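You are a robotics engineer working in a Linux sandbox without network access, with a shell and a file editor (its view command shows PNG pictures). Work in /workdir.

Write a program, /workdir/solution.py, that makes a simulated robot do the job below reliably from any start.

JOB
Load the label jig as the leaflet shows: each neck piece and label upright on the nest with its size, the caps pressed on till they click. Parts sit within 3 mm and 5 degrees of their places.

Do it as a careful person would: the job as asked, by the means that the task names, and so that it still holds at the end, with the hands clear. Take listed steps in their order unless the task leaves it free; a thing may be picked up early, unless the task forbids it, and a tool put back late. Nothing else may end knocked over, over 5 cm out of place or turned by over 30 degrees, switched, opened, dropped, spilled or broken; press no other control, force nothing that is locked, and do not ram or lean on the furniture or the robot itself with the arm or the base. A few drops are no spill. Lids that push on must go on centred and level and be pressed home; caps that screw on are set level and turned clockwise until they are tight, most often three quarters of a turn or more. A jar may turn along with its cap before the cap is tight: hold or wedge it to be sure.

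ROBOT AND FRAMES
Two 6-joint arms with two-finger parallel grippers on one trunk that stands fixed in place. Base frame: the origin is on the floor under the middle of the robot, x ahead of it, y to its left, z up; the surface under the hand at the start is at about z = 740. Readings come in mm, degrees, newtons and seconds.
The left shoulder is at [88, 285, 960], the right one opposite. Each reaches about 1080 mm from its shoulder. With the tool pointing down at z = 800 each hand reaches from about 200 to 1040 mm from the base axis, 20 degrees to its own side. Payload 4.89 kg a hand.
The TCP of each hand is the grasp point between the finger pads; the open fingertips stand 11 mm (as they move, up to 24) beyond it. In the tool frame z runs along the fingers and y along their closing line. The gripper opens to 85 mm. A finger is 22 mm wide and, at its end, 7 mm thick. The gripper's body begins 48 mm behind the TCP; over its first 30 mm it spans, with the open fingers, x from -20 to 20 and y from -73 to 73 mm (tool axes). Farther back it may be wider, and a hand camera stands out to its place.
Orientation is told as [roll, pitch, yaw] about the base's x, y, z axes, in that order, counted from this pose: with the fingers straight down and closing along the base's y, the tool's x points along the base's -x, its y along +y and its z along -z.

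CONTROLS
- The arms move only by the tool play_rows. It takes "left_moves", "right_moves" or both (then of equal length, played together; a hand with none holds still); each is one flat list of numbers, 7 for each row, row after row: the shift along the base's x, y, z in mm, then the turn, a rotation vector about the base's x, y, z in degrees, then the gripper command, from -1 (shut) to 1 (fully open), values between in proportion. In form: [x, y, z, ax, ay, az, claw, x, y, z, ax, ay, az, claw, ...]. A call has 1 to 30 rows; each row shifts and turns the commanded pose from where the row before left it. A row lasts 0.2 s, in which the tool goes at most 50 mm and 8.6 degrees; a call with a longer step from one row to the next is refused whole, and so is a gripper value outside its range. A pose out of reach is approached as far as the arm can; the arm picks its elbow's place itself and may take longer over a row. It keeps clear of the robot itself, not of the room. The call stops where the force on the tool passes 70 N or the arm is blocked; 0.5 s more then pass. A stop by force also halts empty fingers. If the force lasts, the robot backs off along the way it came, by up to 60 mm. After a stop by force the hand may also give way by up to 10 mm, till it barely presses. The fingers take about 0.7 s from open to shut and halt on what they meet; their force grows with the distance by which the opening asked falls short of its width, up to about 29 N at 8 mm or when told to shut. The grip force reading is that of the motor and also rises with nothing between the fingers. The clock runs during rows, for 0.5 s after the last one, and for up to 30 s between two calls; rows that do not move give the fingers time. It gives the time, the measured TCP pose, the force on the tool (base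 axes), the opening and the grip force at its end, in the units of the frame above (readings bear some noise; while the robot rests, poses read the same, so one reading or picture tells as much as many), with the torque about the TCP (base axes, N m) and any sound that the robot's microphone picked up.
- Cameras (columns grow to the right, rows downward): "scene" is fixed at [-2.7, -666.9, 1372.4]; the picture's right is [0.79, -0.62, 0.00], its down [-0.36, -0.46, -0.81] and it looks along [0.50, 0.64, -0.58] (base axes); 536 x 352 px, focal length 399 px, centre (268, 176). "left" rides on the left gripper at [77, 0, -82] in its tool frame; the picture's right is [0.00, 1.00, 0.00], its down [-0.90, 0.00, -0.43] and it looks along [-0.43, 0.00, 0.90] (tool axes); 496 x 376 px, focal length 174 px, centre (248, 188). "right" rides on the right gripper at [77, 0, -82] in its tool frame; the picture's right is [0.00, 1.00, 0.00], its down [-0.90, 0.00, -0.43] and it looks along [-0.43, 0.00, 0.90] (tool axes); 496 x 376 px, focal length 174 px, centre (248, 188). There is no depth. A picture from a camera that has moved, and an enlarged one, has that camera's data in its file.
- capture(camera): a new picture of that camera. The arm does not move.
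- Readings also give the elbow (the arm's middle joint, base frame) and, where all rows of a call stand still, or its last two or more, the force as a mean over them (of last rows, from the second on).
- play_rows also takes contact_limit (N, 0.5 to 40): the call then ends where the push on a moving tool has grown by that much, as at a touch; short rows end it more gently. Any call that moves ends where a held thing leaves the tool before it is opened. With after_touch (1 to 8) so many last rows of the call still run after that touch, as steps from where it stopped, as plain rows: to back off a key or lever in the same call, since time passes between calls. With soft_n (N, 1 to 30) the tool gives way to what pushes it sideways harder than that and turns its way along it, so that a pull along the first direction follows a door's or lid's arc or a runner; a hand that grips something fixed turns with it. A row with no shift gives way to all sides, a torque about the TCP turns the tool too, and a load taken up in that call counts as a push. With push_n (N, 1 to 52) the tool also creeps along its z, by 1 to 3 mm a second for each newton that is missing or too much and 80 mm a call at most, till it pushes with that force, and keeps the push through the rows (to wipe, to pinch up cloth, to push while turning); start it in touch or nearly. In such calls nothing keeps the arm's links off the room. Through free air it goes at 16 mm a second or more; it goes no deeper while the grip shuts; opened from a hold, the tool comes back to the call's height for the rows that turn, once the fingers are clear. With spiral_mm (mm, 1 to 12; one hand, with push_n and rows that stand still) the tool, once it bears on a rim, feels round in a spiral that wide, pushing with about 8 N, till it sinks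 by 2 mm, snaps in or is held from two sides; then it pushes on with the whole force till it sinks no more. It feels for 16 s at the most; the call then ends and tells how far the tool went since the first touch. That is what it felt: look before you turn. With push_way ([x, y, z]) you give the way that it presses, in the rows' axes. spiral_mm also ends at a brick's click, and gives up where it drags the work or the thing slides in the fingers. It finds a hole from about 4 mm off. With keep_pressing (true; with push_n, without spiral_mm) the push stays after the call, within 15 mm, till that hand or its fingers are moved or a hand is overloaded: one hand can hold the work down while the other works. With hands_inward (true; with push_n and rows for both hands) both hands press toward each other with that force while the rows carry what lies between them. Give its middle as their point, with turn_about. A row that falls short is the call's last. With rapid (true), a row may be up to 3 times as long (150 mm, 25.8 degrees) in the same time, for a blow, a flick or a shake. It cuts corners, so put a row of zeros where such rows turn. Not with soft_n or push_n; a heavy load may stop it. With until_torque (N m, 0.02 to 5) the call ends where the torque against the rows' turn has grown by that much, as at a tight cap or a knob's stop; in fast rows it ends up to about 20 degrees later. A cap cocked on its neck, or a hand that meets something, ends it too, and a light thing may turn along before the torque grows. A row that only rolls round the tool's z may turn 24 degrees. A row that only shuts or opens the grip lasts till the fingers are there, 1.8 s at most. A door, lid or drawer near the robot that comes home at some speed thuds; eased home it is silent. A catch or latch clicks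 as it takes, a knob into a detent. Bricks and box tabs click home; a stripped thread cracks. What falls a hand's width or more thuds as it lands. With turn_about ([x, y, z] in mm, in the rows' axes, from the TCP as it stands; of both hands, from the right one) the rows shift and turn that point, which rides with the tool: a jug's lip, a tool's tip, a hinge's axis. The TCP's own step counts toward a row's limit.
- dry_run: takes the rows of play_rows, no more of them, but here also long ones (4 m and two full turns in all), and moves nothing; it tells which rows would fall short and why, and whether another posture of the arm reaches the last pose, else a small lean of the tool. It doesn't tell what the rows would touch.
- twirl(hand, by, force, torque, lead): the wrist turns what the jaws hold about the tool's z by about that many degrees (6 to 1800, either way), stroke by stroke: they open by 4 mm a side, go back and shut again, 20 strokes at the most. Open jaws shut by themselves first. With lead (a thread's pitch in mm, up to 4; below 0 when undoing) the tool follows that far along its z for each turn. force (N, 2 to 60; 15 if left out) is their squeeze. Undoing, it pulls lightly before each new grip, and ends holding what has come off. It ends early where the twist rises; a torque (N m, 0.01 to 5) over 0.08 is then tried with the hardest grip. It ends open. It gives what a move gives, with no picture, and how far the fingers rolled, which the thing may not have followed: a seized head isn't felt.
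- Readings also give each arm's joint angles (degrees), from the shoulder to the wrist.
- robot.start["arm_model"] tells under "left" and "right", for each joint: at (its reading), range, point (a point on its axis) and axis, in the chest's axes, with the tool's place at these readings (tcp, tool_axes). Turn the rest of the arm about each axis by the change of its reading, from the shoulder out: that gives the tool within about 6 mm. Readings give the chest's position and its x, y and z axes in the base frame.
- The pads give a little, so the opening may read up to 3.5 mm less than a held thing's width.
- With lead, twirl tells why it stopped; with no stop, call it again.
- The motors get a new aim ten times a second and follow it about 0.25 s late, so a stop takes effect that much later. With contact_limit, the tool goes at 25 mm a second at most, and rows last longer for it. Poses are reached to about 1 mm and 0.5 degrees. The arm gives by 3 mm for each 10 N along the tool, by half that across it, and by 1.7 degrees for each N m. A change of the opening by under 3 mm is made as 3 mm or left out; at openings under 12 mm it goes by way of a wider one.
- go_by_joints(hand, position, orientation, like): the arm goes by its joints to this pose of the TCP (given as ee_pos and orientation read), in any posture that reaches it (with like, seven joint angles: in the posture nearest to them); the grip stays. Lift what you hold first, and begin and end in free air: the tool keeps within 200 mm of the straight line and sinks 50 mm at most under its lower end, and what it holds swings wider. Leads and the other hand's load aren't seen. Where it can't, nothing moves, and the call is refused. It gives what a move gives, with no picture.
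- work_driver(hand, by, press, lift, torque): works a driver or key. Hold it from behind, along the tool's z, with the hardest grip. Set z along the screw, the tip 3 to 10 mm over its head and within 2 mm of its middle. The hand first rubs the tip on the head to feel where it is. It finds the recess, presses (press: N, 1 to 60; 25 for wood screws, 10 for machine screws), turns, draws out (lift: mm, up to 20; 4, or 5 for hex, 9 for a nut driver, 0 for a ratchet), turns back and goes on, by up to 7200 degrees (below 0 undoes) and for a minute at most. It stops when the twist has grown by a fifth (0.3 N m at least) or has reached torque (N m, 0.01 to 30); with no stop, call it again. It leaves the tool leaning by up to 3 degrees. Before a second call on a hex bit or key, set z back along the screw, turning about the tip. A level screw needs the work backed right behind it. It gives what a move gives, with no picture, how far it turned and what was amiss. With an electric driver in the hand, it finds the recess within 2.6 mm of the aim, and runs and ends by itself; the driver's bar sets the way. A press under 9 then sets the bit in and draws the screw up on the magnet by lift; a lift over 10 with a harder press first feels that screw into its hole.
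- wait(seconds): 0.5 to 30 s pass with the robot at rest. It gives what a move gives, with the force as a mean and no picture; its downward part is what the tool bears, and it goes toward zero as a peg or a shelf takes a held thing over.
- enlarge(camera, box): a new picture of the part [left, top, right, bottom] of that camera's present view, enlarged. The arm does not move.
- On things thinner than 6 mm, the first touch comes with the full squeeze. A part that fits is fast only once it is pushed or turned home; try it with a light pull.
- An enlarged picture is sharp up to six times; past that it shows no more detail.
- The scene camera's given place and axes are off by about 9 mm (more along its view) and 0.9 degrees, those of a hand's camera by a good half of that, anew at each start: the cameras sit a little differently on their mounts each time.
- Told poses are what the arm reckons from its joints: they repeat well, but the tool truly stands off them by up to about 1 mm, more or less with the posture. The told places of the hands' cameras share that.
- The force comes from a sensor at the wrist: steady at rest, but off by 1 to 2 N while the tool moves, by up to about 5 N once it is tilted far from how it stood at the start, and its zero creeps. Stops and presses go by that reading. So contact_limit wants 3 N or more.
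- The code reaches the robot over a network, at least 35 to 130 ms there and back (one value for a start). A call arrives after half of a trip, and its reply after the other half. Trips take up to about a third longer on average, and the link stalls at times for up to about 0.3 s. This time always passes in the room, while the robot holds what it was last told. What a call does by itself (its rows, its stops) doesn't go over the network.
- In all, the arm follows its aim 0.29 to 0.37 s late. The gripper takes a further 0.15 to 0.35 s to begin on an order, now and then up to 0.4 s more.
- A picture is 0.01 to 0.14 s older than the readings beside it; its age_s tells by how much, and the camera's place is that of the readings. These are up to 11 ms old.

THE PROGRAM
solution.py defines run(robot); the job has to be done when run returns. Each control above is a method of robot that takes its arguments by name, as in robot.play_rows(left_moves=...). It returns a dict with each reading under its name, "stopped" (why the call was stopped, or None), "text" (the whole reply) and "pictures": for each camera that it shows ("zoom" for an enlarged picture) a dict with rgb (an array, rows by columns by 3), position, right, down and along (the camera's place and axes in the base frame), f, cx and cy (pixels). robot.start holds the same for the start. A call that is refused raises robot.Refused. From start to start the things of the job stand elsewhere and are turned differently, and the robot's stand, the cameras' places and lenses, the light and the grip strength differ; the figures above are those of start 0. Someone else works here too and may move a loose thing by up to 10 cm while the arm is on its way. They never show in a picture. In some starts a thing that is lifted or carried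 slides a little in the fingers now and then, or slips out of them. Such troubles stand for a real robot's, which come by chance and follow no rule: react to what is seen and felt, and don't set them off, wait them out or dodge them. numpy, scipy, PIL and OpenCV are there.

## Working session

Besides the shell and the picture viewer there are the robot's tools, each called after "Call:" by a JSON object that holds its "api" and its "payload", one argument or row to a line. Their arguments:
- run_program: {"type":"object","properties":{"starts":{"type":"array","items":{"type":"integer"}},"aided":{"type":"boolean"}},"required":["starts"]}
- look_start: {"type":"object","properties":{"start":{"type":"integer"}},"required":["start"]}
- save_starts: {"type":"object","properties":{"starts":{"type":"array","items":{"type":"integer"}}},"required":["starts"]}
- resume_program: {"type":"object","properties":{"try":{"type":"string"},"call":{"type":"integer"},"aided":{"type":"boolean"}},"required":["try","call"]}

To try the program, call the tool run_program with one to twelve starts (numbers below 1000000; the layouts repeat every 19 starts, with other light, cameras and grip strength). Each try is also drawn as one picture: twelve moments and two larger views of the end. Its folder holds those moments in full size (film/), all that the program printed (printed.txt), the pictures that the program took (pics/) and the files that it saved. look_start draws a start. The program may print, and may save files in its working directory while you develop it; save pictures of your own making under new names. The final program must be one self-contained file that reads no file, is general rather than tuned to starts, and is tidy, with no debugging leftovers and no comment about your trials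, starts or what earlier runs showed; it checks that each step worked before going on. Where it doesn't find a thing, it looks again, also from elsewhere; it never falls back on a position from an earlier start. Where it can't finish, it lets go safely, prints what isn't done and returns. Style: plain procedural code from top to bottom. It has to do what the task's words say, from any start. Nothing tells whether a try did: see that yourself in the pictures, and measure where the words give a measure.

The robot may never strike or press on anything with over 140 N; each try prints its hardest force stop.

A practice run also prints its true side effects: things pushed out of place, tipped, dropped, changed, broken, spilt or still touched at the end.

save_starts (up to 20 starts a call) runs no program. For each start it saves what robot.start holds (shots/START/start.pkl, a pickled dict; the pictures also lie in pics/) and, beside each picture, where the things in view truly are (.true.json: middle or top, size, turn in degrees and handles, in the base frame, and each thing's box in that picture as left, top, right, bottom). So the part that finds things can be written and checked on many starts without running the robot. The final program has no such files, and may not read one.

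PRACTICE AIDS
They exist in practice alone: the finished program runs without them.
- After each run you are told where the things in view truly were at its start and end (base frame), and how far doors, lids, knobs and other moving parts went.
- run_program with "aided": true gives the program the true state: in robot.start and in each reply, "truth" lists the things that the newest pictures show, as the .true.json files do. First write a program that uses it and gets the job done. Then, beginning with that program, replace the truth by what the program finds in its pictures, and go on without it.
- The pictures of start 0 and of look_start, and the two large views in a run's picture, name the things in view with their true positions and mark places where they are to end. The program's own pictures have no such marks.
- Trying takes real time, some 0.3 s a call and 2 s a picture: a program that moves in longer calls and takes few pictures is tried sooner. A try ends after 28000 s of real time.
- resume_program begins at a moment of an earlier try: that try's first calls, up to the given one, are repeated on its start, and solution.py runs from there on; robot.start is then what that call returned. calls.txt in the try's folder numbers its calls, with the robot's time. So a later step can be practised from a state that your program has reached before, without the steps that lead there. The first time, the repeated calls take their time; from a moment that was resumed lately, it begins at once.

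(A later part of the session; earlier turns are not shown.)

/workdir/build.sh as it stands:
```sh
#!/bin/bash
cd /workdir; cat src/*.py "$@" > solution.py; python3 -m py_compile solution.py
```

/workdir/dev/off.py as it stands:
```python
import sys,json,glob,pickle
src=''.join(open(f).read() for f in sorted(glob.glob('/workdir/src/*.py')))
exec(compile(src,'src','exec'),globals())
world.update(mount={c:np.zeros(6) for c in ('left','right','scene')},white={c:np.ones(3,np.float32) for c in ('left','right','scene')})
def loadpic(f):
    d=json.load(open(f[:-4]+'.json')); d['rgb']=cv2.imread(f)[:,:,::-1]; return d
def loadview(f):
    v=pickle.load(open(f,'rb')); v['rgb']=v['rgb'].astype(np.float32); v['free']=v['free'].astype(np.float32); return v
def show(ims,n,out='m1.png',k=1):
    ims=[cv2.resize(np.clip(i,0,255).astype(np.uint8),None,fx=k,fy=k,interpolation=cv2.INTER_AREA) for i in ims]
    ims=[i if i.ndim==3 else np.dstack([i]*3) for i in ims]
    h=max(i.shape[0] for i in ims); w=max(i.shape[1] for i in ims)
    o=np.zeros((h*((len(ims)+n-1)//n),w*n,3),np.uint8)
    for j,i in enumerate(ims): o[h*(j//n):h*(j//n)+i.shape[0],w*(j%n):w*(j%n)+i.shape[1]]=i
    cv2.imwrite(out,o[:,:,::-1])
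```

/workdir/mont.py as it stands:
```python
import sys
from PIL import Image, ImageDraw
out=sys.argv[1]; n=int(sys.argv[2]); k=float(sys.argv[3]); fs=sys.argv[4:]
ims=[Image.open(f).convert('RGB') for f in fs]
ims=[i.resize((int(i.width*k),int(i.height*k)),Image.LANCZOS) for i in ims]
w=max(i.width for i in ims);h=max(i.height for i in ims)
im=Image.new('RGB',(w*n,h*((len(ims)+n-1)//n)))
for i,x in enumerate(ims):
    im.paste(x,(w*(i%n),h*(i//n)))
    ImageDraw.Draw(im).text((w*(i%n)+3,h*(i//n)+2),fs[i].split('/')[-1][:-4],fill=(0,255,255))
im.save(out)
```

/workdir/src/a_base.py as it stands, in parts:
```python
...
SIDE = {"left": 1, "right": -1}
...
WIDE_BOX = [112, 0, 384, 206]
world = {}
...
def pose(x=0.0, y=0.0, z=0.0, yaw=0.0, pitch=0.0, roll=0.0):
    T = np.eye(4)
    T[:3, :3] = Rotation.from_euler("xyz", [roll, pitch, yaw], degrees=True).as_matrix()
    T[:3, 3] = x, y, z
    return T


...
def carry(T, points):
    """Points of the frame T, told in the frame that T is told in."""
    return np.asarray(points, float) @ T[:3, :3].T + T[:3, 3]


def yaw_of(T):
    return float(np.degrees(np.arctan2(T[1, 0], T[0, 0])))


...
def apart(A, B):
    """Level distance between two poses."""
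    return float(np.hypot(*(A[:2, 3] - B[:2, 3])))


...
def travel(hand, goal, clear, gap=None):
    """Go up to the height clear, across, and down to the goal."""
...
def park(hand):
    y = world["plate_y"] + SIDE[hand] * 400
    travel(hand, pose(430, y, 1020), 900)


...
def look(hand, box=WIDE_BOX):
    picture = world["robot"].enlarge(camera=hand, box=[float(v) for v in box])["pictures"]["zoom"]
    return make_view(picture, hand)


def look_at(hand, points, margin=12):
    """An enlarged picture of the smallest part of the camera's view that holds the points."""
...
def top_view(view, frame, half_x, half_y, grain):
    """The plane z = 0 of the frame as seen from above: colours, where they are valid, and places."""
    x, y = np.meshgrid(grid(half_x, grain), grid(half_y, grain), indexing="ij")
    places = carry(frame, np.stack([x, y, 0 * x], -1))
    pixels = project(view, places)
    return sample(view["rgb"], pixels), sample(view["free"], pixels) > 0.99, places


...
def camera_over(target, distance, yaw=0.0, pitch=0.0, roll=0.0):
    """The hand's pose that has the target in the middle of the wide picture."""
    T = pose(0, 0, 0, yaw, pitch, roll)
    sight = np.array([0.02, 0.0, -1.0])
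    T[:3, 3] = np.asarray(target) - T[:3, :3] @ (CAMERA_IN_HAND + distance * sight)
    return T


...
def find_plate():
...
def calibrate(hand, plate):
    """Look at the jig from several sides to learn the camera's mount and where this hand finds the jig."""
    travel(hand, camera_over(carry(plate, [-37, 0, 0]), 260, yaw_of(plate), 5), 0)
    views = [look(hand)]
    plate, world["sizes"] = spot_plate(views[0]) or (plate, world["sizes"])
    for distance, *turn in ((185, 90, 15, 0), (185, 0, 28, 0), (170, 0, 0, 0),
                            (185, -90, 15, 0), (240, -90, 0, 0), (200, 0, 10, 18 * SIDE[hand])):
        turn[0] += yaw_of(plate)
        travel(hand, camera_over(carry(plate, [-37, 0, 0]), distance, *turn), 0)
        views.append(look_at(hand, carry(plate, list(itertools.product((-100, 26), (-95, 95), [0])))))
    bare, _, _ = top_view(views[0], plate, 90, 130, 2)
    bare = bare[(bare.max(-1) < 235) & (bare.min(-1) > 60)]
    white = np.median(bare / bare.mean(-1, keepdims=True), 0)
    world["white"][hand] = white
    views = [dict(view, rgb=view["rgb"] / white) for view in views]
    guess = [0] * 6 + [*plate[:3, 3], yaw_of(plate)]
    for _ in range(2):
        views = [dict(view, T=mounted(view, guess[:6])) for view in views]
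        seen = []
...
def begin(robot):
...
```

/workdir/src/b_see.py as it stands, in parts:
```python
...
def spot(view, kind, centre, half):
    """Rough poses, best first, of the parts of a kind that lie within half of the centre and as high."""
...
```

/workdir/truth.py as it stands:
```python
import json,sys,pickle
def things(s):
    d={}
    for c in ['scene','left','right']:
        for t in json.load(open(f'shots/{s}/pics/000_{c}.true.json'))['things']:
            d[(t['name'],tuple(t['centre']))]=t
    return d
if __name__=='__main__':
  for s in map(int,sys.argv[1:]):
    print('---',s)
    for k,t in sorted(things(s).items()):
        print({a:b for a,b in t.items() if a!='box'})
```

View /workdir/m1.png

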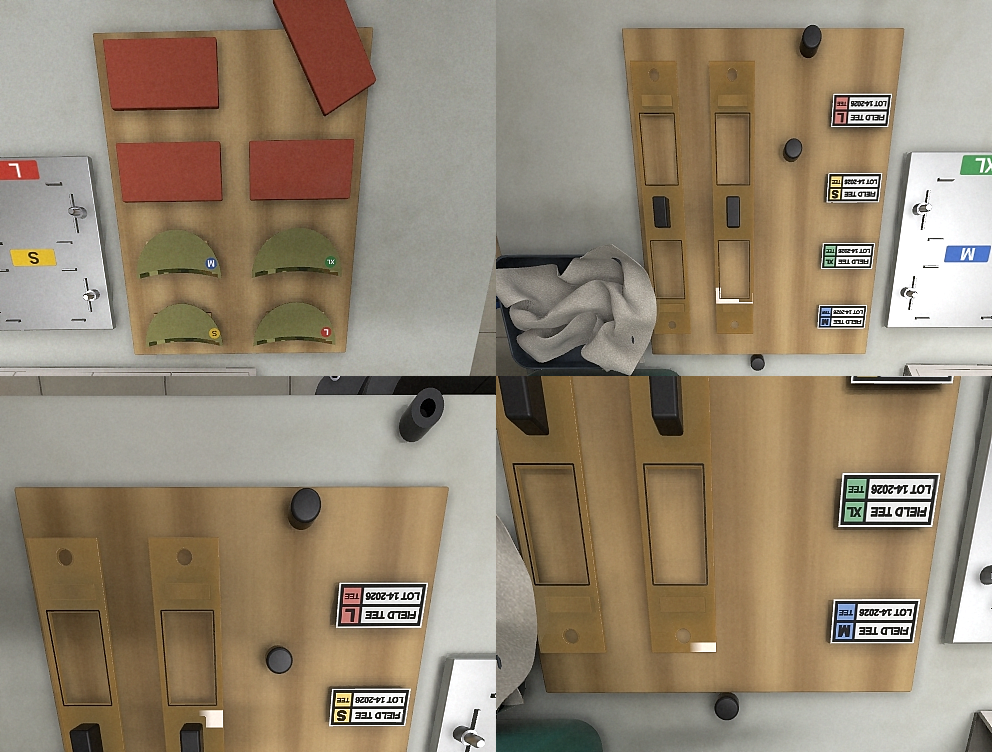

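```bash
cd /workdir && cat > /tmp/a.py <<'E'
exec(open('dev/off.py').read())
from truth import things
for s in range(19):
    t=things(s); P=[v for v in t.values() if 'plate' in v['name']][0]['centre']
    print(s,P[:2],[(int(v['centre'][0]-P[0]),int(v['centre'][1]-P[1]),v['centre'][2],v['yaw'],v['tilt'],v['size']) for v in t.values() if 'cap' in v['name']])
v=loadview('runs/011_start7/right_mid-150.pkl')
show([cv2.resize(v['rgb'][0:90,380:470]*2,None,fx=6,fy=6,interpolation=cv2.INTER_CUBIC),cv2.resize(v['rgb'][90:180,260:350]*2,None,fx=6,fy=6,interpolation=cv2.INTER_CUBIC),loadview('runs/011_start7/right_cap0_0.pkl')['rgb']*2.5],3)
print(v['truth'] and [t for t in v['truth'] if 'cap' in t['name']])
E
PYTHONPATH=. python3 /tmp/a.py
```

```text
Traceback (most recent call last):
  File "/tmp/a.py", line 1, in <module>
    exec(open('dev/off.py').read())
    ~~~~^^^^^^^^^^^^^^^^^^^^^^^^^^^
  File "<string>", line 3, in <module>
  File "src", line 9, in <module>
ModuleNotFoundError: No module named 'cv2'
```

View /workdir/m1.png

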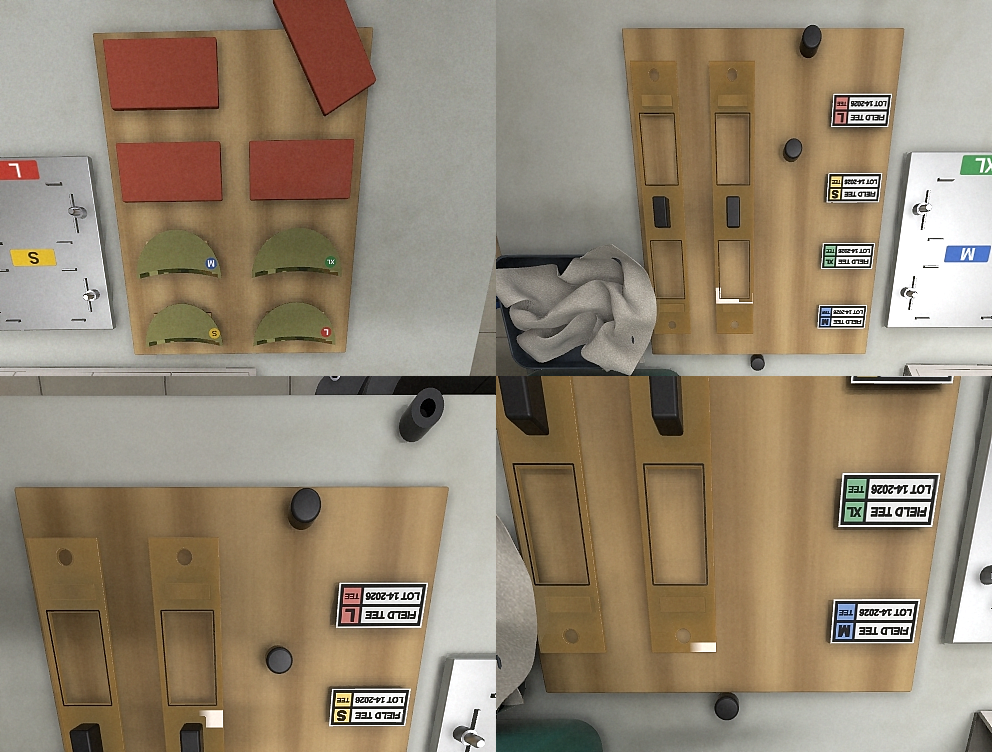

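```bash
cd /workdir && sed -i 's/^from truth import things/sys.path.insert(0,"."); from truth import things/' /tmp/a.py && python3 /tmp/a.py
```

```text
0 [445.0, 50.0] [(148, -218, 749.0, 46.0, 96, [18.0, 18.0, 17.0])]
1 [545.0, -150.0] [(62, -261, 756.0, -18.0, 0, [18.0, 18.0, 17.0])]
2 [445.0, -150.0] [(125, -222, 756.0, 49.0, 0, [18.0, 18.0, 17.0])]
3 [445.0, 0.0] [(99, -259, 756.0, -166.0, 0, [18.0, 18.0, 17.0]), (-51, -253, 756.0, 48.0, 0, [18.0, 18.0, 17.0])]
4 [495.0, -100.0] [(128, -243, 756.0, -10.0, 0, [18.0, 18.0, 17.0])]
5 [495.0, -50.0] [(152, -282, 748.0, 40.0, 0, [18.0, 18.0, 17.0])]
6 [495.0, 50.0] [(107, -273, 756.0, 106.0, 0, [18.0, 18.0, 17.0])]
7 [545.0, -100.0] [(140, -297, 748.0, -8.0, 0, [18.0, 18.0, 17.0])]
8 [445.0, -50.0] [(129, -188, 756.0, -100.0, 0, [18.0, 18.0, 17.0])]
9 [495.0, 0.0] [(80, -276, 756.0, 100.0, 0, [18.0, 18.0, 17.0])]
10 [595.0, 0.0] [(45, -264, 756.0, -90.0, 0, [18.0, 18.0, 17.0])]
11 [545.0, -100.0] [(110, -273, 756.0, 28.0, 0, [18.0, 18.0, 17.0]), (-191, -200, 756.0, 30.0, 0, [18.0, 18.0, 17.0])]
12 [545.0, -150.0] [(90, -262, 756.0, -96.0, 0, [18.0, 18.0, 17.0])]
13 [445.0, -50.0] [(126, -329, 756.0, 111.0, 0, [18.0, 18.0, 17.0])]
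14 [595.0, 50.0] [(121, -279, 756.0, -111.0, 0, [18.0, 18.0, 17.0])]
15 [445.0, 0.0] [(151, -268, 749.0, 93.0, 96, [18.0, 18.0, 17.0])]
16 [445.0, -100.0] [(146, -292, 748.0, -122.0, 0, [18.0, 18.0, 17.0]), (-50, -257, 756.0, 180.0, 0, [18.0, 18.0, 17.0])]
17 [495.0, -50.0] [(100, -258, 756.0, -139.0, 0, [18.0, 18.0, 17.0])]
18 [445.0, -50.0] [(128, -290, 756.0, -64.0, 0, [18.0, 18.0, 17.0])]
[{'name': 'clamp cap', 'centre': [685.0, -397.0, 748.0], 'size': [18.0, 18.0, 17.0], 'yaw': -8.0, 'tilt': 0, 'foot_top_z': [740.0, 757.0]}]
```

View /workdir/m1.png

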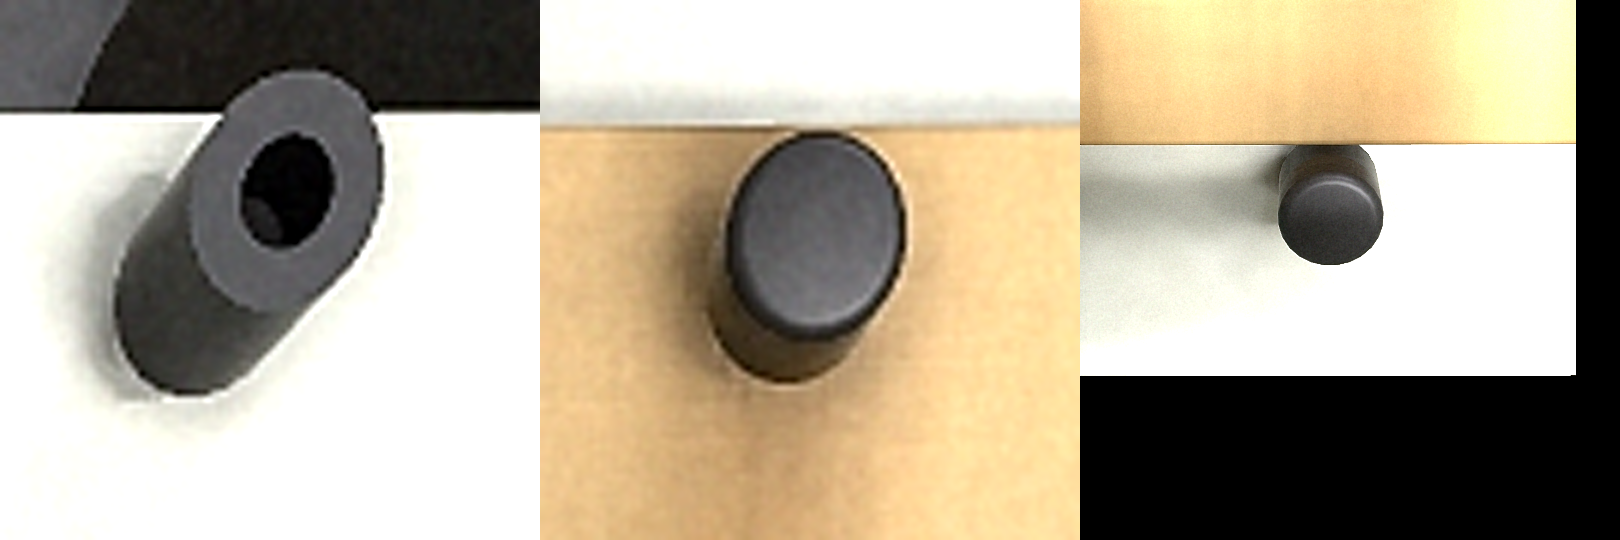

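```bash
cd /workdir && python3 - <<'E'
s=open('src/a_base.py').read()
old=s[s.index("    for distance, *turn in ((185, 90, 15, 0)"):s.index("    bare, _, _ = top_view(views[0]")]
new='''    for aside, distance, *turn in ((0, 185, 90, 15, 0), (0, 185, 0, 28, 0), (110, 200, 0, 0, 0), (0, 170, 0, 0, 0),
                                   (-110, 200, 0, 0, 0), (0, 185, -90, 15, 0), (0, 240, -90, 0, 0),
                                   (0, 200, 0, 10, 18 * SIDE[hand])):
        turn[0] += yaw_of(plate)
        travel(hand, camera_over(carry(plate, [-37, aside, 0]), distance, *turn), 0)
        views.append(look_at(hand, carry(plate, list(itertools.product((-100, 26), (-95, 95), [0])))))
'''
open('src/a_base.py','w').write(s.replace(old,new))
s=open('dev/off.py').read()
s=s.replace("v['rgb']=v['rgb'].astype(np.float32);","v['rgb']=v['rgb'].astype(np.float32)/v.get('white',1);")
open('dev/off.py','w').write(s)
E
cat > dev/d3.py <<'E'
import pickle
def keep(name,hand,box=None,points=None):
    if points is not None: v0=look_at(hand,points)
    else: v0=look(hand,box or WIDE_BOX)
    v=dict(v0); v['white']=world['white'][hand]; v['rgb']=np.round(v['rgb']*v['white']).astype(np.uint8); v['free']=v['free'].astype(np.uint8)
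    v['plate']=world['plate'][hand]; v['camera']=hand
    pickle.dump(v,open(name+'.pkl','wb')); return v0
def run(robot):
    begin(robot)
    plate,world['sizes']=find_plate(); world['plate_y']=plate[1,3]
    for hand,other in (('left','right'),('right','left')):
        park(other)
        calibrate(hand,plate)
        P=world['plate'][hand]
        print(hand,np.round(world['mount'][hand],1),np.round(P[:3,3],1),round(yaw_of(P),2))
        kind='pad' if hand=='left' else 'cap'
        found=[]
        for n,x in enumerate((-130,30)):
            c=carry(P,[x,SIDE[hand]*300,-4])
            travel(hand,camera_over(c,340,0,0),0,gap=85)
            v=keep(f'{hand}_survey{n}',hand)
            for T in spot(v,kind,c,230)[:6]:
                if all(apart(T,U)>22 for U in found): found.append(T)
        if hand=='left': found=[T for T in found if T[0,3]<P[0,3]-120]
        for n,T in enumerate(found[:8]):
            c=T[:3,3]+[0,0,8]; r=22 if kind=='cap' else 70
            rel=c-P[:3,3]
            if abs(rel[1])>430 or abs(rel[1])<100 or rel[0]>170: continue
            pts=c+list(itertools.product((-r,r),(-r,r),[0]))
            poses=[camera_over(c,200),pose(c[0],c[1],850,0,10),pose(c[0],c[1],850,-70,10)] if kind=='cap' else [camera_over(c,220)]
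            for k,G in enumerate(poses):
                try: travel(hand,G,0,gap=50 if kind=='cap' else 70)
                except Trouble as e: print(n,k,'x'); 
                keep(f'{kind}{n}_{k}',hand,points=pts)
E
./build.sh dev/d3.py
```

```text
(no output)
```

Call:
{"api": "run_program", "payload": {
  "starts": [0,1,2,3,5,7,9,10,14,15]
}}

```text
start 0: the program ran to its end; ended at 110 s after 89 calls; force stops 0; side effects: none; picture: runs/014_start0/film.png
truly, at the start (base frame, mm): label jig plate middle [445.0, 50.0, 757.0], turned -90.0 degrees; silicone pad middle [368.0, 414.0, 752.0], turned -90.0 degrees; small neck piece middle [535.0, 277.0, 756.0], turned -90.0 degrees; small neck label middle [385.0, -147.0, 755.0], turned -90.0 degrees; silicone pad middle [368.0, 276.0, 752.0], turned -90.0 degrees; medium neck piece middle [452.0, 277.0, 756.0], turned -90.0 degrees; medium neck label middle [525.0, -147.0, 755.0], turned -90.0 degrees; silicone pad middle [282.0, 414.0, 752.0], turned -90.0 degrees; large neck piece middle [535.0, 413.0, 756.0], turned -90.0 degrees; large neck label middle [315.0, -147.0, 755.0], turned -90.0 degrees; silicone pad middle [259.0, 276.0, 752.0], turned 116.0 degrees; extra large neck piece middle [452.0, 413.0, 756.0], turned -90.0 degrees; extra large neck label middle [455.0, -147.0, 755.0], turned -90.0 degrees; window guide middle [407.0, -289.0, 765.0], turned -178.0 degrees; window guide middle [410.0, -350.0, 765.0], turned 0.0 degrees; clamp cap middle [593.0, -168.0, 749.0], turned 46.0 degrees
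truly, at the end (base frame, mm): label jig plate middle [445.0, 50.0, 757.0], turned -90.0 degrees; silicone pad middle [368.0, 414.0, 752.0], turned -90.0 degrees; small neck piece middle [535.0, 277.0, 756.0], turned -90.0 degrees; small neck label middle [385.0, -147.0, 755.0], turned -90.0 degrees; silicone pad middle [368.0, 276.0, 752.0], turned -90.0 degrees; medium neck piece middle [452.0, 277.0, 756.0], turned -90.0 degrees; medium neck label middle [525.0, -147.0, 755.0], turned -90.0 degrees; silicone pad middle [282.0, 414.0, 752.0], turned -90.0 degrees; large neck piece middle [535.0, 413.0, 756.0], turned -90.0 degrees; large neck label middle [315.0, -147.0, 755.0], turned -90.0 degrees; silicone pad middle [259.0, 276.0, 752.0], turned 116.0 degrees; extra large neck piece middle [452.0, 413.0, 756.0], turned -90.0 degrees; extra large neck label middle [455.0, -147.0, 755.0], turned -90.0 degrees; window guide middle [407.0, -289.0, 765.0], turned -178.0 degrees; window guide middle [410.0, -350.0, 765.0], turned 0.0 degrees; clamp cap middle [593.0, -168.0, 749.0], turned 46.0 degrees
left [-6.1  0.5  0.9 -0.4  0.   0.8] [445.1  50.  751.9] 0.08
right [ 0.8  1.4  1.8 -0.2 -0.5 -0.3] [444.6  50.5 752.3] 0.14

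start 1: the program ran to its end; ended at 121 s after 95 calls; force stops 0; side effects: none; picture: runs/014_start1/film.png
truly, at the start (base frame, mm): label jig plate middle [545.0, -150.0, 757.0], turned -90.0 degrees; silicone pad middle [468.0, 214.0, 752.0], turned -90.0 degrees; small neck piece middle [635.0, 77.0, 756.0], turned -90.0 degrees; small neck label middle [485.0, -347.0, 755.0], turned -90.0 degrees; silicone pad middle [468.0, 76.0, 752.0], turned -90.0 degrees; medium neck piece middle [552.0, 77.0, 756.0], turned -90.0 degrees; medium neck label middle [625.0, -347.0, 755.0], turned -90.0 degrees; silicone pad middle [361.0, 249.0, 752.0], turned -87.0 degrees; large neck piece middle [635.0, 213.0, 756.0], turned -90.0 degrees; large neck label middle [415.0, -347.0, 755.0], turned -90.0 degrees; silicone pad middle [380.0, 27.0, 752.0], turned 114.0 degrees; extra large neck piece middle [552.0, 213.0, 756.0], turned -90.0 degrees; extra large neck label middle [555.0, -347.0, 755.0], turned -90.0 degrees; window guide middle [502.0, -464.0, 765.0], turned 177.0 degrees; window guide middle [510.0, -550.0, 765.0], turned 0.0 degrees; clamp cap middle [607.0, -411.0, 756.0], turned -18.0 degrees
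truly, at the end (base frame, mm): label jig plate middle [545.0, -150.0, 757.0], turned -90.0 degrees; silicone pad middle [468.0, 214.0, 752.0], turned -90.0 degrees; small neck piece middle [635.0, 77.0, 756.0], turned -90.0 degrees; small neck label middle [485.0, -347.0, 755.0], turned -90.0 degrees; silicone pad middle [468.0, 76.0, 752.0], turned -90.0 degrees; medium neck piece middle [552.0, 77.0, 756.0], turned -90.0 degrees; medium neck label middle [625.0, -347.0, 755.0], turned -90.0 degrees; silicone pad middle [361.0, 249.0, 752.0], turned -87.0 degrees; large neck piece middle [635.0, 213.0, 756.0], turned -90.0 degrees; large neck label middle [415.0, -347.0, 755.0], turned -90.0 degrees; silicone pad middle [380.0, 27.0, 752.0], turned 114.0 degrees; extra large neck piece middle [552.0, 213.0, 756.0], turned -90.0 degrees; extra large neck label middle [555.0, -347.0, 755.0], turned -90.0 degrees; window guide middle [502.0, -464.0, 765.0], turned 177.0 degrees; window guide middle [510.0, -550.0, 765.0], turned 0.0 degrees; clamp cap middle [607.0, -411.0, 756.0], turned -18.0 degrees
left [-2.9 -1.  -3.3 -0.  -0.2 -0.5] [ 545.1 -149.8  752.1] 0.03
right [-1.8 -0.8 -2.5  0.1  0.2  0.1] [ 545.2 -151.3  752.5] -0.02

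start 2: the program ran to its end; ended at 115 s after 95 calls; force stops 0; side effects: none; picture: runs/014_start2/film.png
truly, at the start (base frame, mm): label jig plate middle [445.0, -150.0, 757.0], turned -90.0 degrees; silicone pad middle [368.0, 214.0, 752.0], turned -90.0 degrees; small neck piece middle [535.0, 77.0, 756.0], turned -90.0 degrees; small neck label middle [385.0, -347.0, 755.0], turned -90.0 degrees; silicone pad middle [368.0, 76.0, 752.0], turned -90.0 degrees; medium neck piece middle [452.0, 77.0, 756.0], turned -90.0 degrees; medium neck label middle [525.0, -347.0, 755.0], turned -90.0 degrees; silicone pad middle [248.0, 249.0, 752.0], turned -90.0 degrees; large neck piece middle [535.0, 213.0, 756.0], turned -90.0 degrees; large neck label middle [315.0, -347.0, 755.0], turned -90.0 degrees; silicone pad middle [282.0, 76.0, 752.0], turned -90.0 degrees; extra large neck piece middle [452.0, 213.0, 756.0], turned -90.0 degrees; extra large neck label middle [455.0, -347.0, 755.0], turned -90.0 degrees; window guide middle [410.0, -475.0, 765.0], turned 0.0 degrees; window guide middle [410.0, -550.0, 765.0], turned 0.0 degrees; clamp cap middle [570.0, -372.0, 756.0], turned 49.0 degrees
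truly, at the end (base frame, mm): label jig plate middle [445.0, -150.0, 757.0], turned -90.0 degrees; silicone pad middle [368.0, 214.0, 752.0], turned -90.0 degrees; small neck piece middle [535.0, 77.0, 756.0], turned -90.0 degrees; small neck label middle [385.0, -347.0, 755.0], turned -90.0 degrees; silicone pad middle [368.0, 76.0, 752.0], turned -90.0 degrees; medium neck piece middle [452.0, 77.0, 756.0], turned -90.0 degrees; medium neck label middle [525.0, -347.0, 755.0], turned -90.0 degrees; silicone pad middle [248.0, 249.0, 752.0], turned -90.0 degrees; large neck piece middle [535.0, 213.0, 756.0], turned -90.0 degrees; large neck label middle [315.0, -347.0, 755.0], turned -90.0 degrees; silicone pad middle [282.0, 76.0, 752.0], turned -90.0 degrees; extra large neck piece middle [452.0, 213.0, 756.0], turned -90.0 degrees; extra large neck label middle [455.0, -347.0, 755.0], turned -90.0 degrees; window guide middle [410.0, -475.0, 765.0], turned 0.0 degrees; window guide middle [410.0, -550.0, 765.0], turned 0.0 degrees; clamp cap middle [570.0, -372.0, 756.0], turned 49.0 degrees
left [ 2.4  0.9  8.  -0.  -0.1  0.2] [ 444.7 -149.8  752. ] -0.04
right [ 3.1  2.  -6.3 -0.3 -0.3  0.1] [ 445.1 -150.   752.7] 0.06
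3 1 x
3 2 x

start 3: the program ran to its end; ended at 109 s after 89 calls; force stops 0; side effects: none; picture: runs/014_start3/film.png
truly, at the start (base frame, mm): label jig plate middle [445.0, 0.0, 757.0], turned -90.0 degrees; silicone pad middle [368.0, 364.0, 752.0], turned -90.0 degrees; small neck piece middle [535.0, 227.0, 756.0], turned -90.0 degrees; small neck label middle [373.0, -194.0, 755.0], turned -90.0 degrees; silicone pad middle [368.0, 226.0, 752.0], turned -90.0 degrees; medium neck piece middle [452.0, 227.0, 756.0], turned -90.0 degrees; medium neck label middle [513.0, -193.0, 755.0], turned -90.0 degrees; silicone pad middle [265.0, 428.0, 752.0], turned -85.0 degrees; large neck piece middle [535.0, 363.0, 756.0], turned -90.0 degrees; silicone pad middle [282.0, 226.0, 752.0], turned -90.0 degrees; extra large neck piece middle [452.0, 363.0, 756.0], turned -90.0 degrees; extra large neck label middle [443.0, -193.0, 755.0], turned -90.0 degrees; window guide middle [398.0, -322.0, 765.0], turned 0.0 degrees; window guide middle [399.0, -397.0, 765.0], turned 0.0 degrees; clamp cap middle [544.0, -259.0, 756.0], turned -166.0 degrees; clamp cap middle [394.0, -253.0, 756.0], turned 48.0 degrees
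truly, at the end (base frame, mm): label jig plate middle [445.0, 0.0, 757.0], turned -90.0 degrees; silicone pad middle [368.0, 364.0, 752.0], turned -90.0 degrees; small neck piece middle [535.0, 227.0, 756.0], turned -90.0 degrees; small neck label middle [373.0, -194.0, 755.0], turned -90.0 degrees; silicone pad middle [368.0, 226.0, 752.0], turned -90.0 degrees; medium neck piece middle [452.0, 227.0, 756.0], turned -90.0 degrees; medium neck label middle [513.0, -193.0, 755.0], turned -90.0 degrees; silicone pad middle [265.0, 428.0, 752.0], turned -85.0 degrees; large neck piece middle [535.0, 363.0, 756.0], turned -90.0 degrees; large neck label middle [303.0, -194.0, 755.0], turned -90.0 degrees; silicone pad middle [282.0, 226.0, 752.0], turned -90.0 degrees; extra large neck piece middle [452.0, 363.0, 756.0], turned -90.0 degrees; extra large neck label middle [443.0, -193.0, 755.0], turned -90.0 degrees; window guide middle [398.0, -322.0, 765.0], turned 0.0 degrees; window guide middle [399.0, -397.0, 765.0], turned 0.0 degrees; clamp cap middle [544.0, -259.0, 756.0], turned -166.0 degrees
left [-1.4 -0.2 -4.2 -0.1  0.4  0.1] [ 4.446e+02 -4.000e-01  7.519e+02] 0.01
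right [ 0.2  0.3 -0.7  0.2  0.2 -0. ] [442.8   0.  752.5] -0.03

start 5: the program crashed; ended at 30 s after 22 calls; force stops 0; side effects: none; picture: runs/014_start5/film.png
truly, at the start (base frame, mm): label jig plate middle [495.0, -50.0, 757.0], turned -90.0 degrees; silicone pad middle [413.0, 313.0, 752.0], turned -89.0 degrees; small neck piece middle [582.0, 180.0, 756.0], turned -89.0 degrees; small neck label middle [435.0, -247.0, 755.0], turned -90.0 degrees; silicone pad middle [415.0, 175.0, 752.0], turned -89.0 degrees; medium neck piece middle [499.0, 178.0, 756.0], turned -89.0 degrees; medium neck label middle [575.0, -247.0, 755.0], turned -90.0 degrees; silicone pad middle [327.0, 311.0, 752.0], turned -89.0 degrees; large neck piece middle [579.0, 316.0, 756.0], turned -89.0 degrees; large neck label middle [365.0, -247.0, 755.0], turned -90.0 degrees; silicone pad middle [329.0, 174.0, 752.0], turned -89.0 degrees; extra large neck piece middle [497.0, 314.0, 756.0], turned -89.0 degrees; extra large neck label middle [505.0, -247.0, 755.0], turned -90.0 degrees; window guide middle [460.0, -375.0, 765.0], turned 0.0 degrees; window guide middle [460.0, -450.0, 765.0], turned 0.0 degrees; clamp cap middle [647.0, -332.0, 748.0], turned 40.0 degrees
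truly, at the end (base frame, mm): label jig plate middle [495.0, -50.0, 757.0], turned -90.0 degrees; silicone pad middle [413.0, 313.0, 752.0], turned -89.0 degrees; small neck piece middle [582.0, 180.0, 756.0], turned -89.0 degrees; small neck label middle [435.0, -247.0, 755.0], turned -90.0 degrees; silicone pad middle [415.0, 175.0, 752.0], turned -89.0 degrees; medium neck piece middle [499.0, 178.0, 756.0], turned -89.0 degrees; medium neck label middle [575.0, -247.0, 755.0], turned -90.0 degrees; silicone pad middle [327.0, 311.0, 752.0], turned -89.0 degrees; large neck piece middle [579.0, 316.0, 756.0], turned -89.0 degrees; large neck label middle [365.0, -247.0, 755.0], turned -90.0 degrees; silicone pad middle [329.0, 174.0, 752.0], turned -89.0 degrees; extra large neck piece middle [497.0, 314.0, 756.0], turned -89.0 degrees; extra large neck label middle [505.0, -247.0, 755.0], turned -90.0 degrees; window guide middle [460.0, -375.0, 765.0], turned 0.0 degrees; window guide middle [460.0, -450.0, 765.0], turned 0.0 degrees; clamp cap middle [647.0, -332.0, 748.0], turned 40.0 degrees
Traceback (most recent call last):
  File "solution.py", line 596, in run
    calibrate(hand,plate)
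    ~~~~~~~~~^^^^^^^^^^^^
  File "solution.py", line 361, in calibrate
    raise Trouble(f"the {hand} camera sees too little of the jig")
<run_path>.Trouble: the left camera sees too little of the jig

start 7: the program ran to its end; ended at 122 s after 95 calls; force stops 0; side effects: none; picture: runs/014_start7/film.png
truly, at the start (base frame, mm): label jig plate middle [545.0, -100.0, 757.0], turned -90.0 degrees; silicone pad middle [468.0, 264.0, 752.0], turned -90.0 degrees; small neck piece middle [635.0, 127.0, 756.0], turned -90.0 degrees; small neck label middle [485.0, -297.0, 755.0], turned -90.0 degrees; silicone pad middle [468.0, 126.0, 752.0], turned -90.0 degrees; medium neck piece middle [552.0, 127.0, 756.0], turned -90.0 degrees; medium neck label middle [625.0, -297.0, 755.0], turned -90.0 degrees; silicone pad middle [358.0, 284.0, 752.0], turned 30.0 degrees; large neck piece middle [635.0, 263.0, 756.0], turned -90.0 degrees; large neck label middle [415.0, -297.0, 755.0], turned -90.0 degrees; silicone pad middle [382.0, 126.0, 752.0], turned -90.0 degrees; extra large neck piece middle [552.0, 263.0, 756.0], turned -90.0 degrees; extra large neck label middle [555.0, -297.0, 755.0], turned -90.0 degrees; window guide middle [510.0, -425.0, 765.0], turned 0.0 degrees; window guide middle [510.0, -500.0, 765.0], turned 0.0 degrees; clamp cap middle [685.0, -397.0, 748.0], turned -8.0 degrees
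truly, at the end (base frame, mm): label jig plate middle [545.0, -100.0, 757.0], turned -90.0 degrees; silicone pad middle [468.0, 264.0, 752.0], turned -90.0 degrees; small neck piece middle [635.0, 127.0, 756.0], turned -90.0 degrees; small neck label middle [485.0, -297.0, 755.0], turned -90.0 degrees; silicone pad middle [468.0, 126.0, 752.0], turned -90.0 degrees; medium neck piece middle [552.0, 127.0, 756.0], turned -90.0 degrees; medium neck label middle [625.0, -297.0, 755.0], turned -90.0 degrees; silicone pad middle [358.0, 284.0, 752.0], turned 30.0 degrees; large neck piece middle [635.0, 263.0, 756.0], turned -90.0 degrees; large neck label middle [415.0, -297.0, 755.0], turned -90.0 degrees; silicone pad middle [382.0, 126.0, 752.0], turned -90.0 degrees; extra large neck piece middle [552.0, 263.0, 756.0], turned -90.0 degrees; extra large neck label middle [555.0, -297.0, 755.0], turned -90.0 degrees; window guide middle [510.0, -425.0, 765.0], turned 0.0 degrees; window guide middle [510.0, -500.0, 765.0], turned 0.0 degrees; clamp cap middle [685.0, -397.0, 748.0], turned -8.0 degrees
left [-0.7  0.8  0.9  0.  -0.4  0.7] [ 544.5 -100.1  751.4] -0.01
right [-6.  -1.3  2.1  0.2  0.2  0.2] [545.  -99.6 752. ] -0.04

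start 9: the program ran to its end; ended at 106 s after 89 calls; force stops 0; side effects: none; picture: runs/014_start9/film.png
truly, at the start (base frame, mm): label jig plate middle [495.0, 0.0, 757.0], turned -90.0 degrees; silicone pad middle [418.0, 364.0, 752.0], turned -90.0 degrees; small neck piece middle [585.0, 227.0, 756.0], turned -90.0 degrees; small neck label middle [435.0, -197.0, 755.0], turned -90.0 degrees; silicone pad middle [418.0, 226.0, 752.0], turned -90.0 degrees; medium neck piece middle [502.0, 227.0, 756.0], turned -90.0 degrees; medium neck label middle [575.0, -197.0, 755.0], turned -90.0 degrees; silicone pad middle [294.0, 388.0, 752.0], turned -83.0 degrees; large neck piece middle [585.0, 363.0, 756.0], turned -90.0 degrees; large neck label middle [365.0, -197.0, 755.0], turned -90.0 degrees; silicone pad middle [332.0, 226.0, 752.0], turned -90.0 degrees; extra large neck piece middle [502.0, 363.0, 756.0], turned -90.0 degrees; extra large neck label middle [505.0, -197.0, 755.0], turned -90.0 degrees; window guide middle [460.0, -325.0, 765.0], turned 0.0 degrees; window guide middle [460.0, -400.0, 765.0], turned 0.0 degrees; clamp cap middle [575.0, -276.0, 756.0], turned 100.0 degrees
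truly, at the end (base frame, mm): label jig plate middle [495.0, 0.0, 757.0], turned -90.0 degrees; silicone pad middle [418.0, 364.0, 752.0], turned -90.0 degrees; small neck piece middle [585.0, 227.0, 756.0], turned -90.0 degrees; small neck label middle [435.0, -197.0, 755.0], turned -90.0 degrees; silicone pad middle [418.0, 226.0, 752.0], turned -90.0 degrees; medium neck piece middle [502.0, 227.0, 756.0], turned -90.0 degrees; medium neck label middle [575.0, -197.0, 755.0], turned -90.0 degrees; silicone pad middle [294.0, 388.0, 752.0], turned -83.0 degrees; large neck piece middle [585.0, 363.0, 756.0], turned -90.0 degrees; large neck label middle [365.0, -197.0, 755.0], turned -90.0 degrees; silicone pad middle [332.0, 226.0, 752.0], turned -90.0 degrees; extra large neck piece middle [502.0, 363.0, 756.0], turned -90.0 degrees; extra large neck label middle [505.0, -197.0, 755.0], turned -90.0 degrees; window guide middle [460.0, -325.0, 765.0], turned 0.0 degrees; window guide middle [460.0, -400.0, 765.0], turned 0.0 degrees; clamp cap middle [575.0, -276.0, 756.0], turned 100.0 degrees
left [-2.7  2.1 -8.8  0.2 -0.7  0.3] [ 4.949e+02 -3.000e-01  7.522e+02] -0.06
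right [-2.2 -2.5 -1.9  0.2  0.2 -0.1] [495.9  -0.  752.9] 0.13

start 10: the program ran to its end; ended at 110 s after 89 calls; force stops 0; side effects: none; picture: runs/014_start10/film.png
truly, at the start (base frame, mm): label jig plate middle [595.0, 0.0, 757.0], turned -90.0 degrees; silicone pad middle [528.0, 356.0, 752.0], turned 88.0 degrees; small neck piece middle [685.0, 227.0, 756.0], turned -90.0 degrees; small neck label middle [535.0, -197.0, 755.0], turned -90.0 degrees; silicone pad middle [518.0, 226.0, 752.0], turned -90.0 degrees; medium neck piece middle [602.0, 227.0, 756.0], turned -90.0 degrees; medium neck label middle [675.0, -197.0, 755.0], turned -90.0 degrees; silicone pad middle [431.0, 397.0, 752.0], turned 105.0 degrees; large neck piece middle [685.0, 363.0, 756.0], turned -90.0 degrees; large neck label middle [465.0, -197.0, 755.0], turned -90.0 degrees; silicone pad middle [390.0, 210.0, 751.0], turned 85.0 degrees; extra large neck piece middle [602.0, 363.0, 756.0], turned -90.0 degrees; extra large neck label middle [605.0, -197.0, 755.0], turned -90.0 degrees; window guide middle [560.0, -325.0, 765.0], turned 0.0 degrees; window guide middle [560.0, -400.0, 765.0], turned 0.0 degrees; clamp cap middle [640.0, -264.0, 756.0], turned -90.0 degrees
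truly, at the end (base frame, mm): label jig plate middle [595.0, 0.0, 757.0], turned -90.0 degrees; silicone pad middle [528.0, 356.0, 752.0], turned 88.0 degrees; small neck piece middle [685.0, 227.0, 756.0], turned -90.0 degrees; small neck label middle [535.0, -197.0, 755.0], turned -90.0 degrees; silicone pad middle [518.0, 226.0, 752.0], turned -90.0 degrees; medium neck piece middle [602.0, 227.0, 756.0], turned -90.0 degrees; medium neck label middle [675.0, -197.0, 755.0], turned -90.0 degrees; silicone pad middle [431.0, 397.0, 752.0], turned 105.0 degrees; large neck piece middle [685.0, 363.0, 756.0], turned -90.0 degrees; large neck label middle [465.0, -197.0, 755.0], turned -90.0 degrees; silicone pad middle [390.0, 210.0, 751.0], turned 85.0 degrees; extra large neck piece middle [602.0, 363.0, 756.0], turned -90.0 degrees; extra large neck label middle [605.0, -197.0, 755.0], turned -90.0 degrees; window guide middle [560.0, -325.0, 765.0], turned 0.0 degrees; window guide middle [560.0, -400.0, 765.0], turned 0.0 degrees; clamp cap middle [640.0, -264.0, 756.0], turned -90.0 degrees
left [-1.4 -0.2  2.3  0.   0.6  0.6] [5.945e+02 3.000e-01 7.514e+02] 0.08
right [ 0.5  1.4 -1.  -0.2  0.3 -0.4] [5.936e+02 4.000e-01 7.523e+02] -0.04

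start 14: the program ran to its end; ended at 117 s after 95 calls; force stops 0; side effects: none; picture: runs/014_start14/film.png
truly, at the start (base frame, mm): label jig plate middle [595.0, 50.0, 757.0], turned -90.0 degrees; silicone pad middle [518.0, 414.0, 752.0], turned -90.0 degrees; small neck piece middle [685.0, 277.0, 756.0], turned -90.0 degrees; small neck label middle [535.0, -147.0, 755.0], turned -90.0 degrees; silicone pad middle [518.0, 276.0, 752.0], turned -90.0 degrees; medium neck piece middle [602.0, 277.0, 756.0], turned -90.0 degrees; medium neck label middle [675.0, -147.0, 755.0], turned -90.0 degrees; silicone pad middle [403.0, 439.0, 752.0], turned 89.0 degrees; large neck piece middle [685.0, 413.0, 756.0], turned -90.0 degrees; large neck label middle [465.0, -147.0, 755.0], turned -90.0 degrees; silicone pad middle [387.0, 259.0, 750.0], turned -84.0 degrees; extra large neck piece middle [602.0, 413.0, 756.0], turned -90.0 degrees; extra large neck label middle [605.0, -147.0, 755.0], turned -90.0 degrees; window guide middle [560.0, -275.0, 765.0], turned 0.0 degrees; window guide middle [560.0, -350.0, 765.0], turned 0.0 degrees; clamp cap middle [716.0, -229.0, 756.0], turned -111.0 degrees
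truly, at the end (base frame, mm): label jig plate middle [595.0, 50.0, 757.0], turned -90.0 degrees; silicone pad middle [518.0, 414.0, 752.0], turned -90.0 degrees; small neck piece middle [685.0, 277.0, 756.0], turned -90.0 degrees; small neck label middle [535.0, -147.0, 755.0], turned -90.0 degrees; silicone pad middle [518.0, 276.0, 752.0], turned -90.0 degrees; medium neck piece middle [602.0, 277.0, 756.0], turned -90.0 degrees; medium neck label middle [675.0, -147.0, 755.0], turned -90.0 degrees; silicone pad middle [403.0, 439.0, 752.0], turned 89.0 degrees; large neck piece middle [685.0, 413.0, 756.0], turned -90.0 degrees; large neck label middle [465.0, -147.0, 755.0], turned -90.0 degrees; silicone pad middle [387.0, 259.0, 750.0], turned -84.0 degrees; extra large neck piece middle [602.0, 413.0, 756.0], turned -90.0 degrees; extra large neck label middle [605.0, -147.0, 755.0], turned -90.0 degrees; window guide middle [560.0, -275.0, 765.0], turned 0.0 degrees; window guide middle [560.0, -350.0, 765.0], turned 0.0 degrees; clamp cap middle [716.0, -229.0, 756.0], turned -111.0 degrees
left [-2.8 -2.9 -0.5 -0.8 -0.6 -0.1] [594.7  50.2 752.3] -0.0
right [-1.   0.3 -0.3  0.4  0.7 -0.5] [595.2  50.3 752.4] 0.12

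start 15: the program ran to its end; ended at 111 s after 89 calls; force stops 0; side effects: none; picture: runs/014_start15/film.png
truly, at the start (base frame, mm): label jig plate middle [445.0, 0.0, 757.0], turned -90.0 degrees; silicone pad middle [368.0, 364.0, 752.0], turned -90.0 degrees; small neck piece middle [535.0, 227.0, 756.0], turned -90.0 degrees; small neck label middle [385.0, -197.0, 755.0], turned -90.0 degrees; silicone pad middle [368.0, 226.0, 752.0], turned -90.0 degrees; medium neck piece middle [452.0, 227.0, 756.0], turned -90.0 degrees; medium neck label middle [525.0, -197.0, 755.0], turned -90.0 degrees; silicone pad middle [249.0, 378.0, 752.0], turned 65.0 degrees; large neck piece middle [535.0, 363.0, 756.0], turned -90.0 degrees; large neck label middle [315.0, -197.0, 755.0], turned -90.0 degrees; silicone pad middle [255.0, 244.0, 752.0], turned 135.0 degrees; extra large neck piece middle [452.0, 363.0, 756.0], turned -90.0 degrees; extra large neck label middle [455.0, -197.0, 755.0], turned -90.0 degrees; window guide middle [410.0, -325.0, 765.0], turned 0.0 degrees; window guide middle [410.0, -400.0, 765.0], turned 0.0 degrees; clamp cap middle [596.0, -268.0, 749.0], turned 93.0 degrees
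truly, at the end (base frame, mm): label jig plate middle [445.0, 0.0, 757.0], turned -90.0 degrees; silicone pad middle [368.0, 364.0, 752.0], turned -90.0 degrees; small neck piece middle [535.0, 227.0, 756.0], turned -90.0 degrees; small neck label middle [385.0, -197.0, 755.0], turned -90.0 degrees; silicone pad middle [368.0, 226.0, 752.0], turned -90.0 degrees; medium neck piece middle [452.0, 227.0, 756.0], turned -90.0 degrees; medium neck label middle [525.0, -197.0, 755.0], turned -90.0 degrees; silicone pad middle [249.0, 378.0, 752.0], turned 65.0 degrees; large neck piece middle [535.0, 363.0, 756.0], turned -90.0 degrees; large neck label middle [315.0, -197.0, 755.0], turned -90.0 degrees; silicone pad middle [255.0, 244.0, 752.0], turned 135.0 degrees; extra large neck piece middle [452.0, 363.0, 756.0], turned -90.0 degrees; extra large neck label middle [455.0, -197.0, 755.0], turned -90.0 degrees; window guide middle [410.0, -325.0, 765.0], turned 0.0 degrees; window guide middle [410.0, -400.0, 765.0], turned 0.0 degrees; clamp cap middle [596.0, -268.0, 749.0], turned 93.0 degrees
left [-0.5  4.3  8.4  0.   0.6 -0.3] [4.448e+02 6.000e-01 7.521e+02] 0.06
right [-2.1  1.6  3.3  0.3  0.2  0.5] [446.3   0.  752.9] 0.09
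```

```bash
cd /workdir && ls runs/014_start5/pics | head -40; python3 mont.py m2.png 4 0.6 $(ls runs/014_start5/pics/*zoom.png | head -8); cat > /tmp/a.py <<'E'
exec(open('dev/off.py').read())
ims=[]
for s in (0,1,2,3,7,9,10,14,15):
    for f in sorted(glob.glob(f'runs/014_start{s}/cap*_0.pkl')):
        v=loadview(f); im=np.ascontiguousarray(np.clip(v['rgb'][38:338,98:398]*2.0,0,255).astype(np.uint8)); 
        rel=v['T'][:3,3]-v['plate'][:3,3]
        cv2.putText(im,f"{s}.{f[-7]} {rel[0]+4:.0f},{rel[1]:.0f}",(5,35),0,1.1,(255,0,0),3); ims.append(im)
show(ims,10,k=.5)
E
python3 /tmp/a.py
```

```text
000_left.json
000_left.png
000_right.json
000_right.png
000_scene.json
000_scene.png
003_left.json
003_left.png
007_zoom.json
007_zoom.png
010_zoom.json
010_zoom.png
012_zoom.json
012_zoom.png
015_zoom.json
015_zoom.png
017_zoom.json
017_zoom.png
019_zoom.json
019_zoom.png
022_zoom.json
022_zoom.png
024_zoom.json
024_zoom.png
026_zoom.json
026_zoom.png
```

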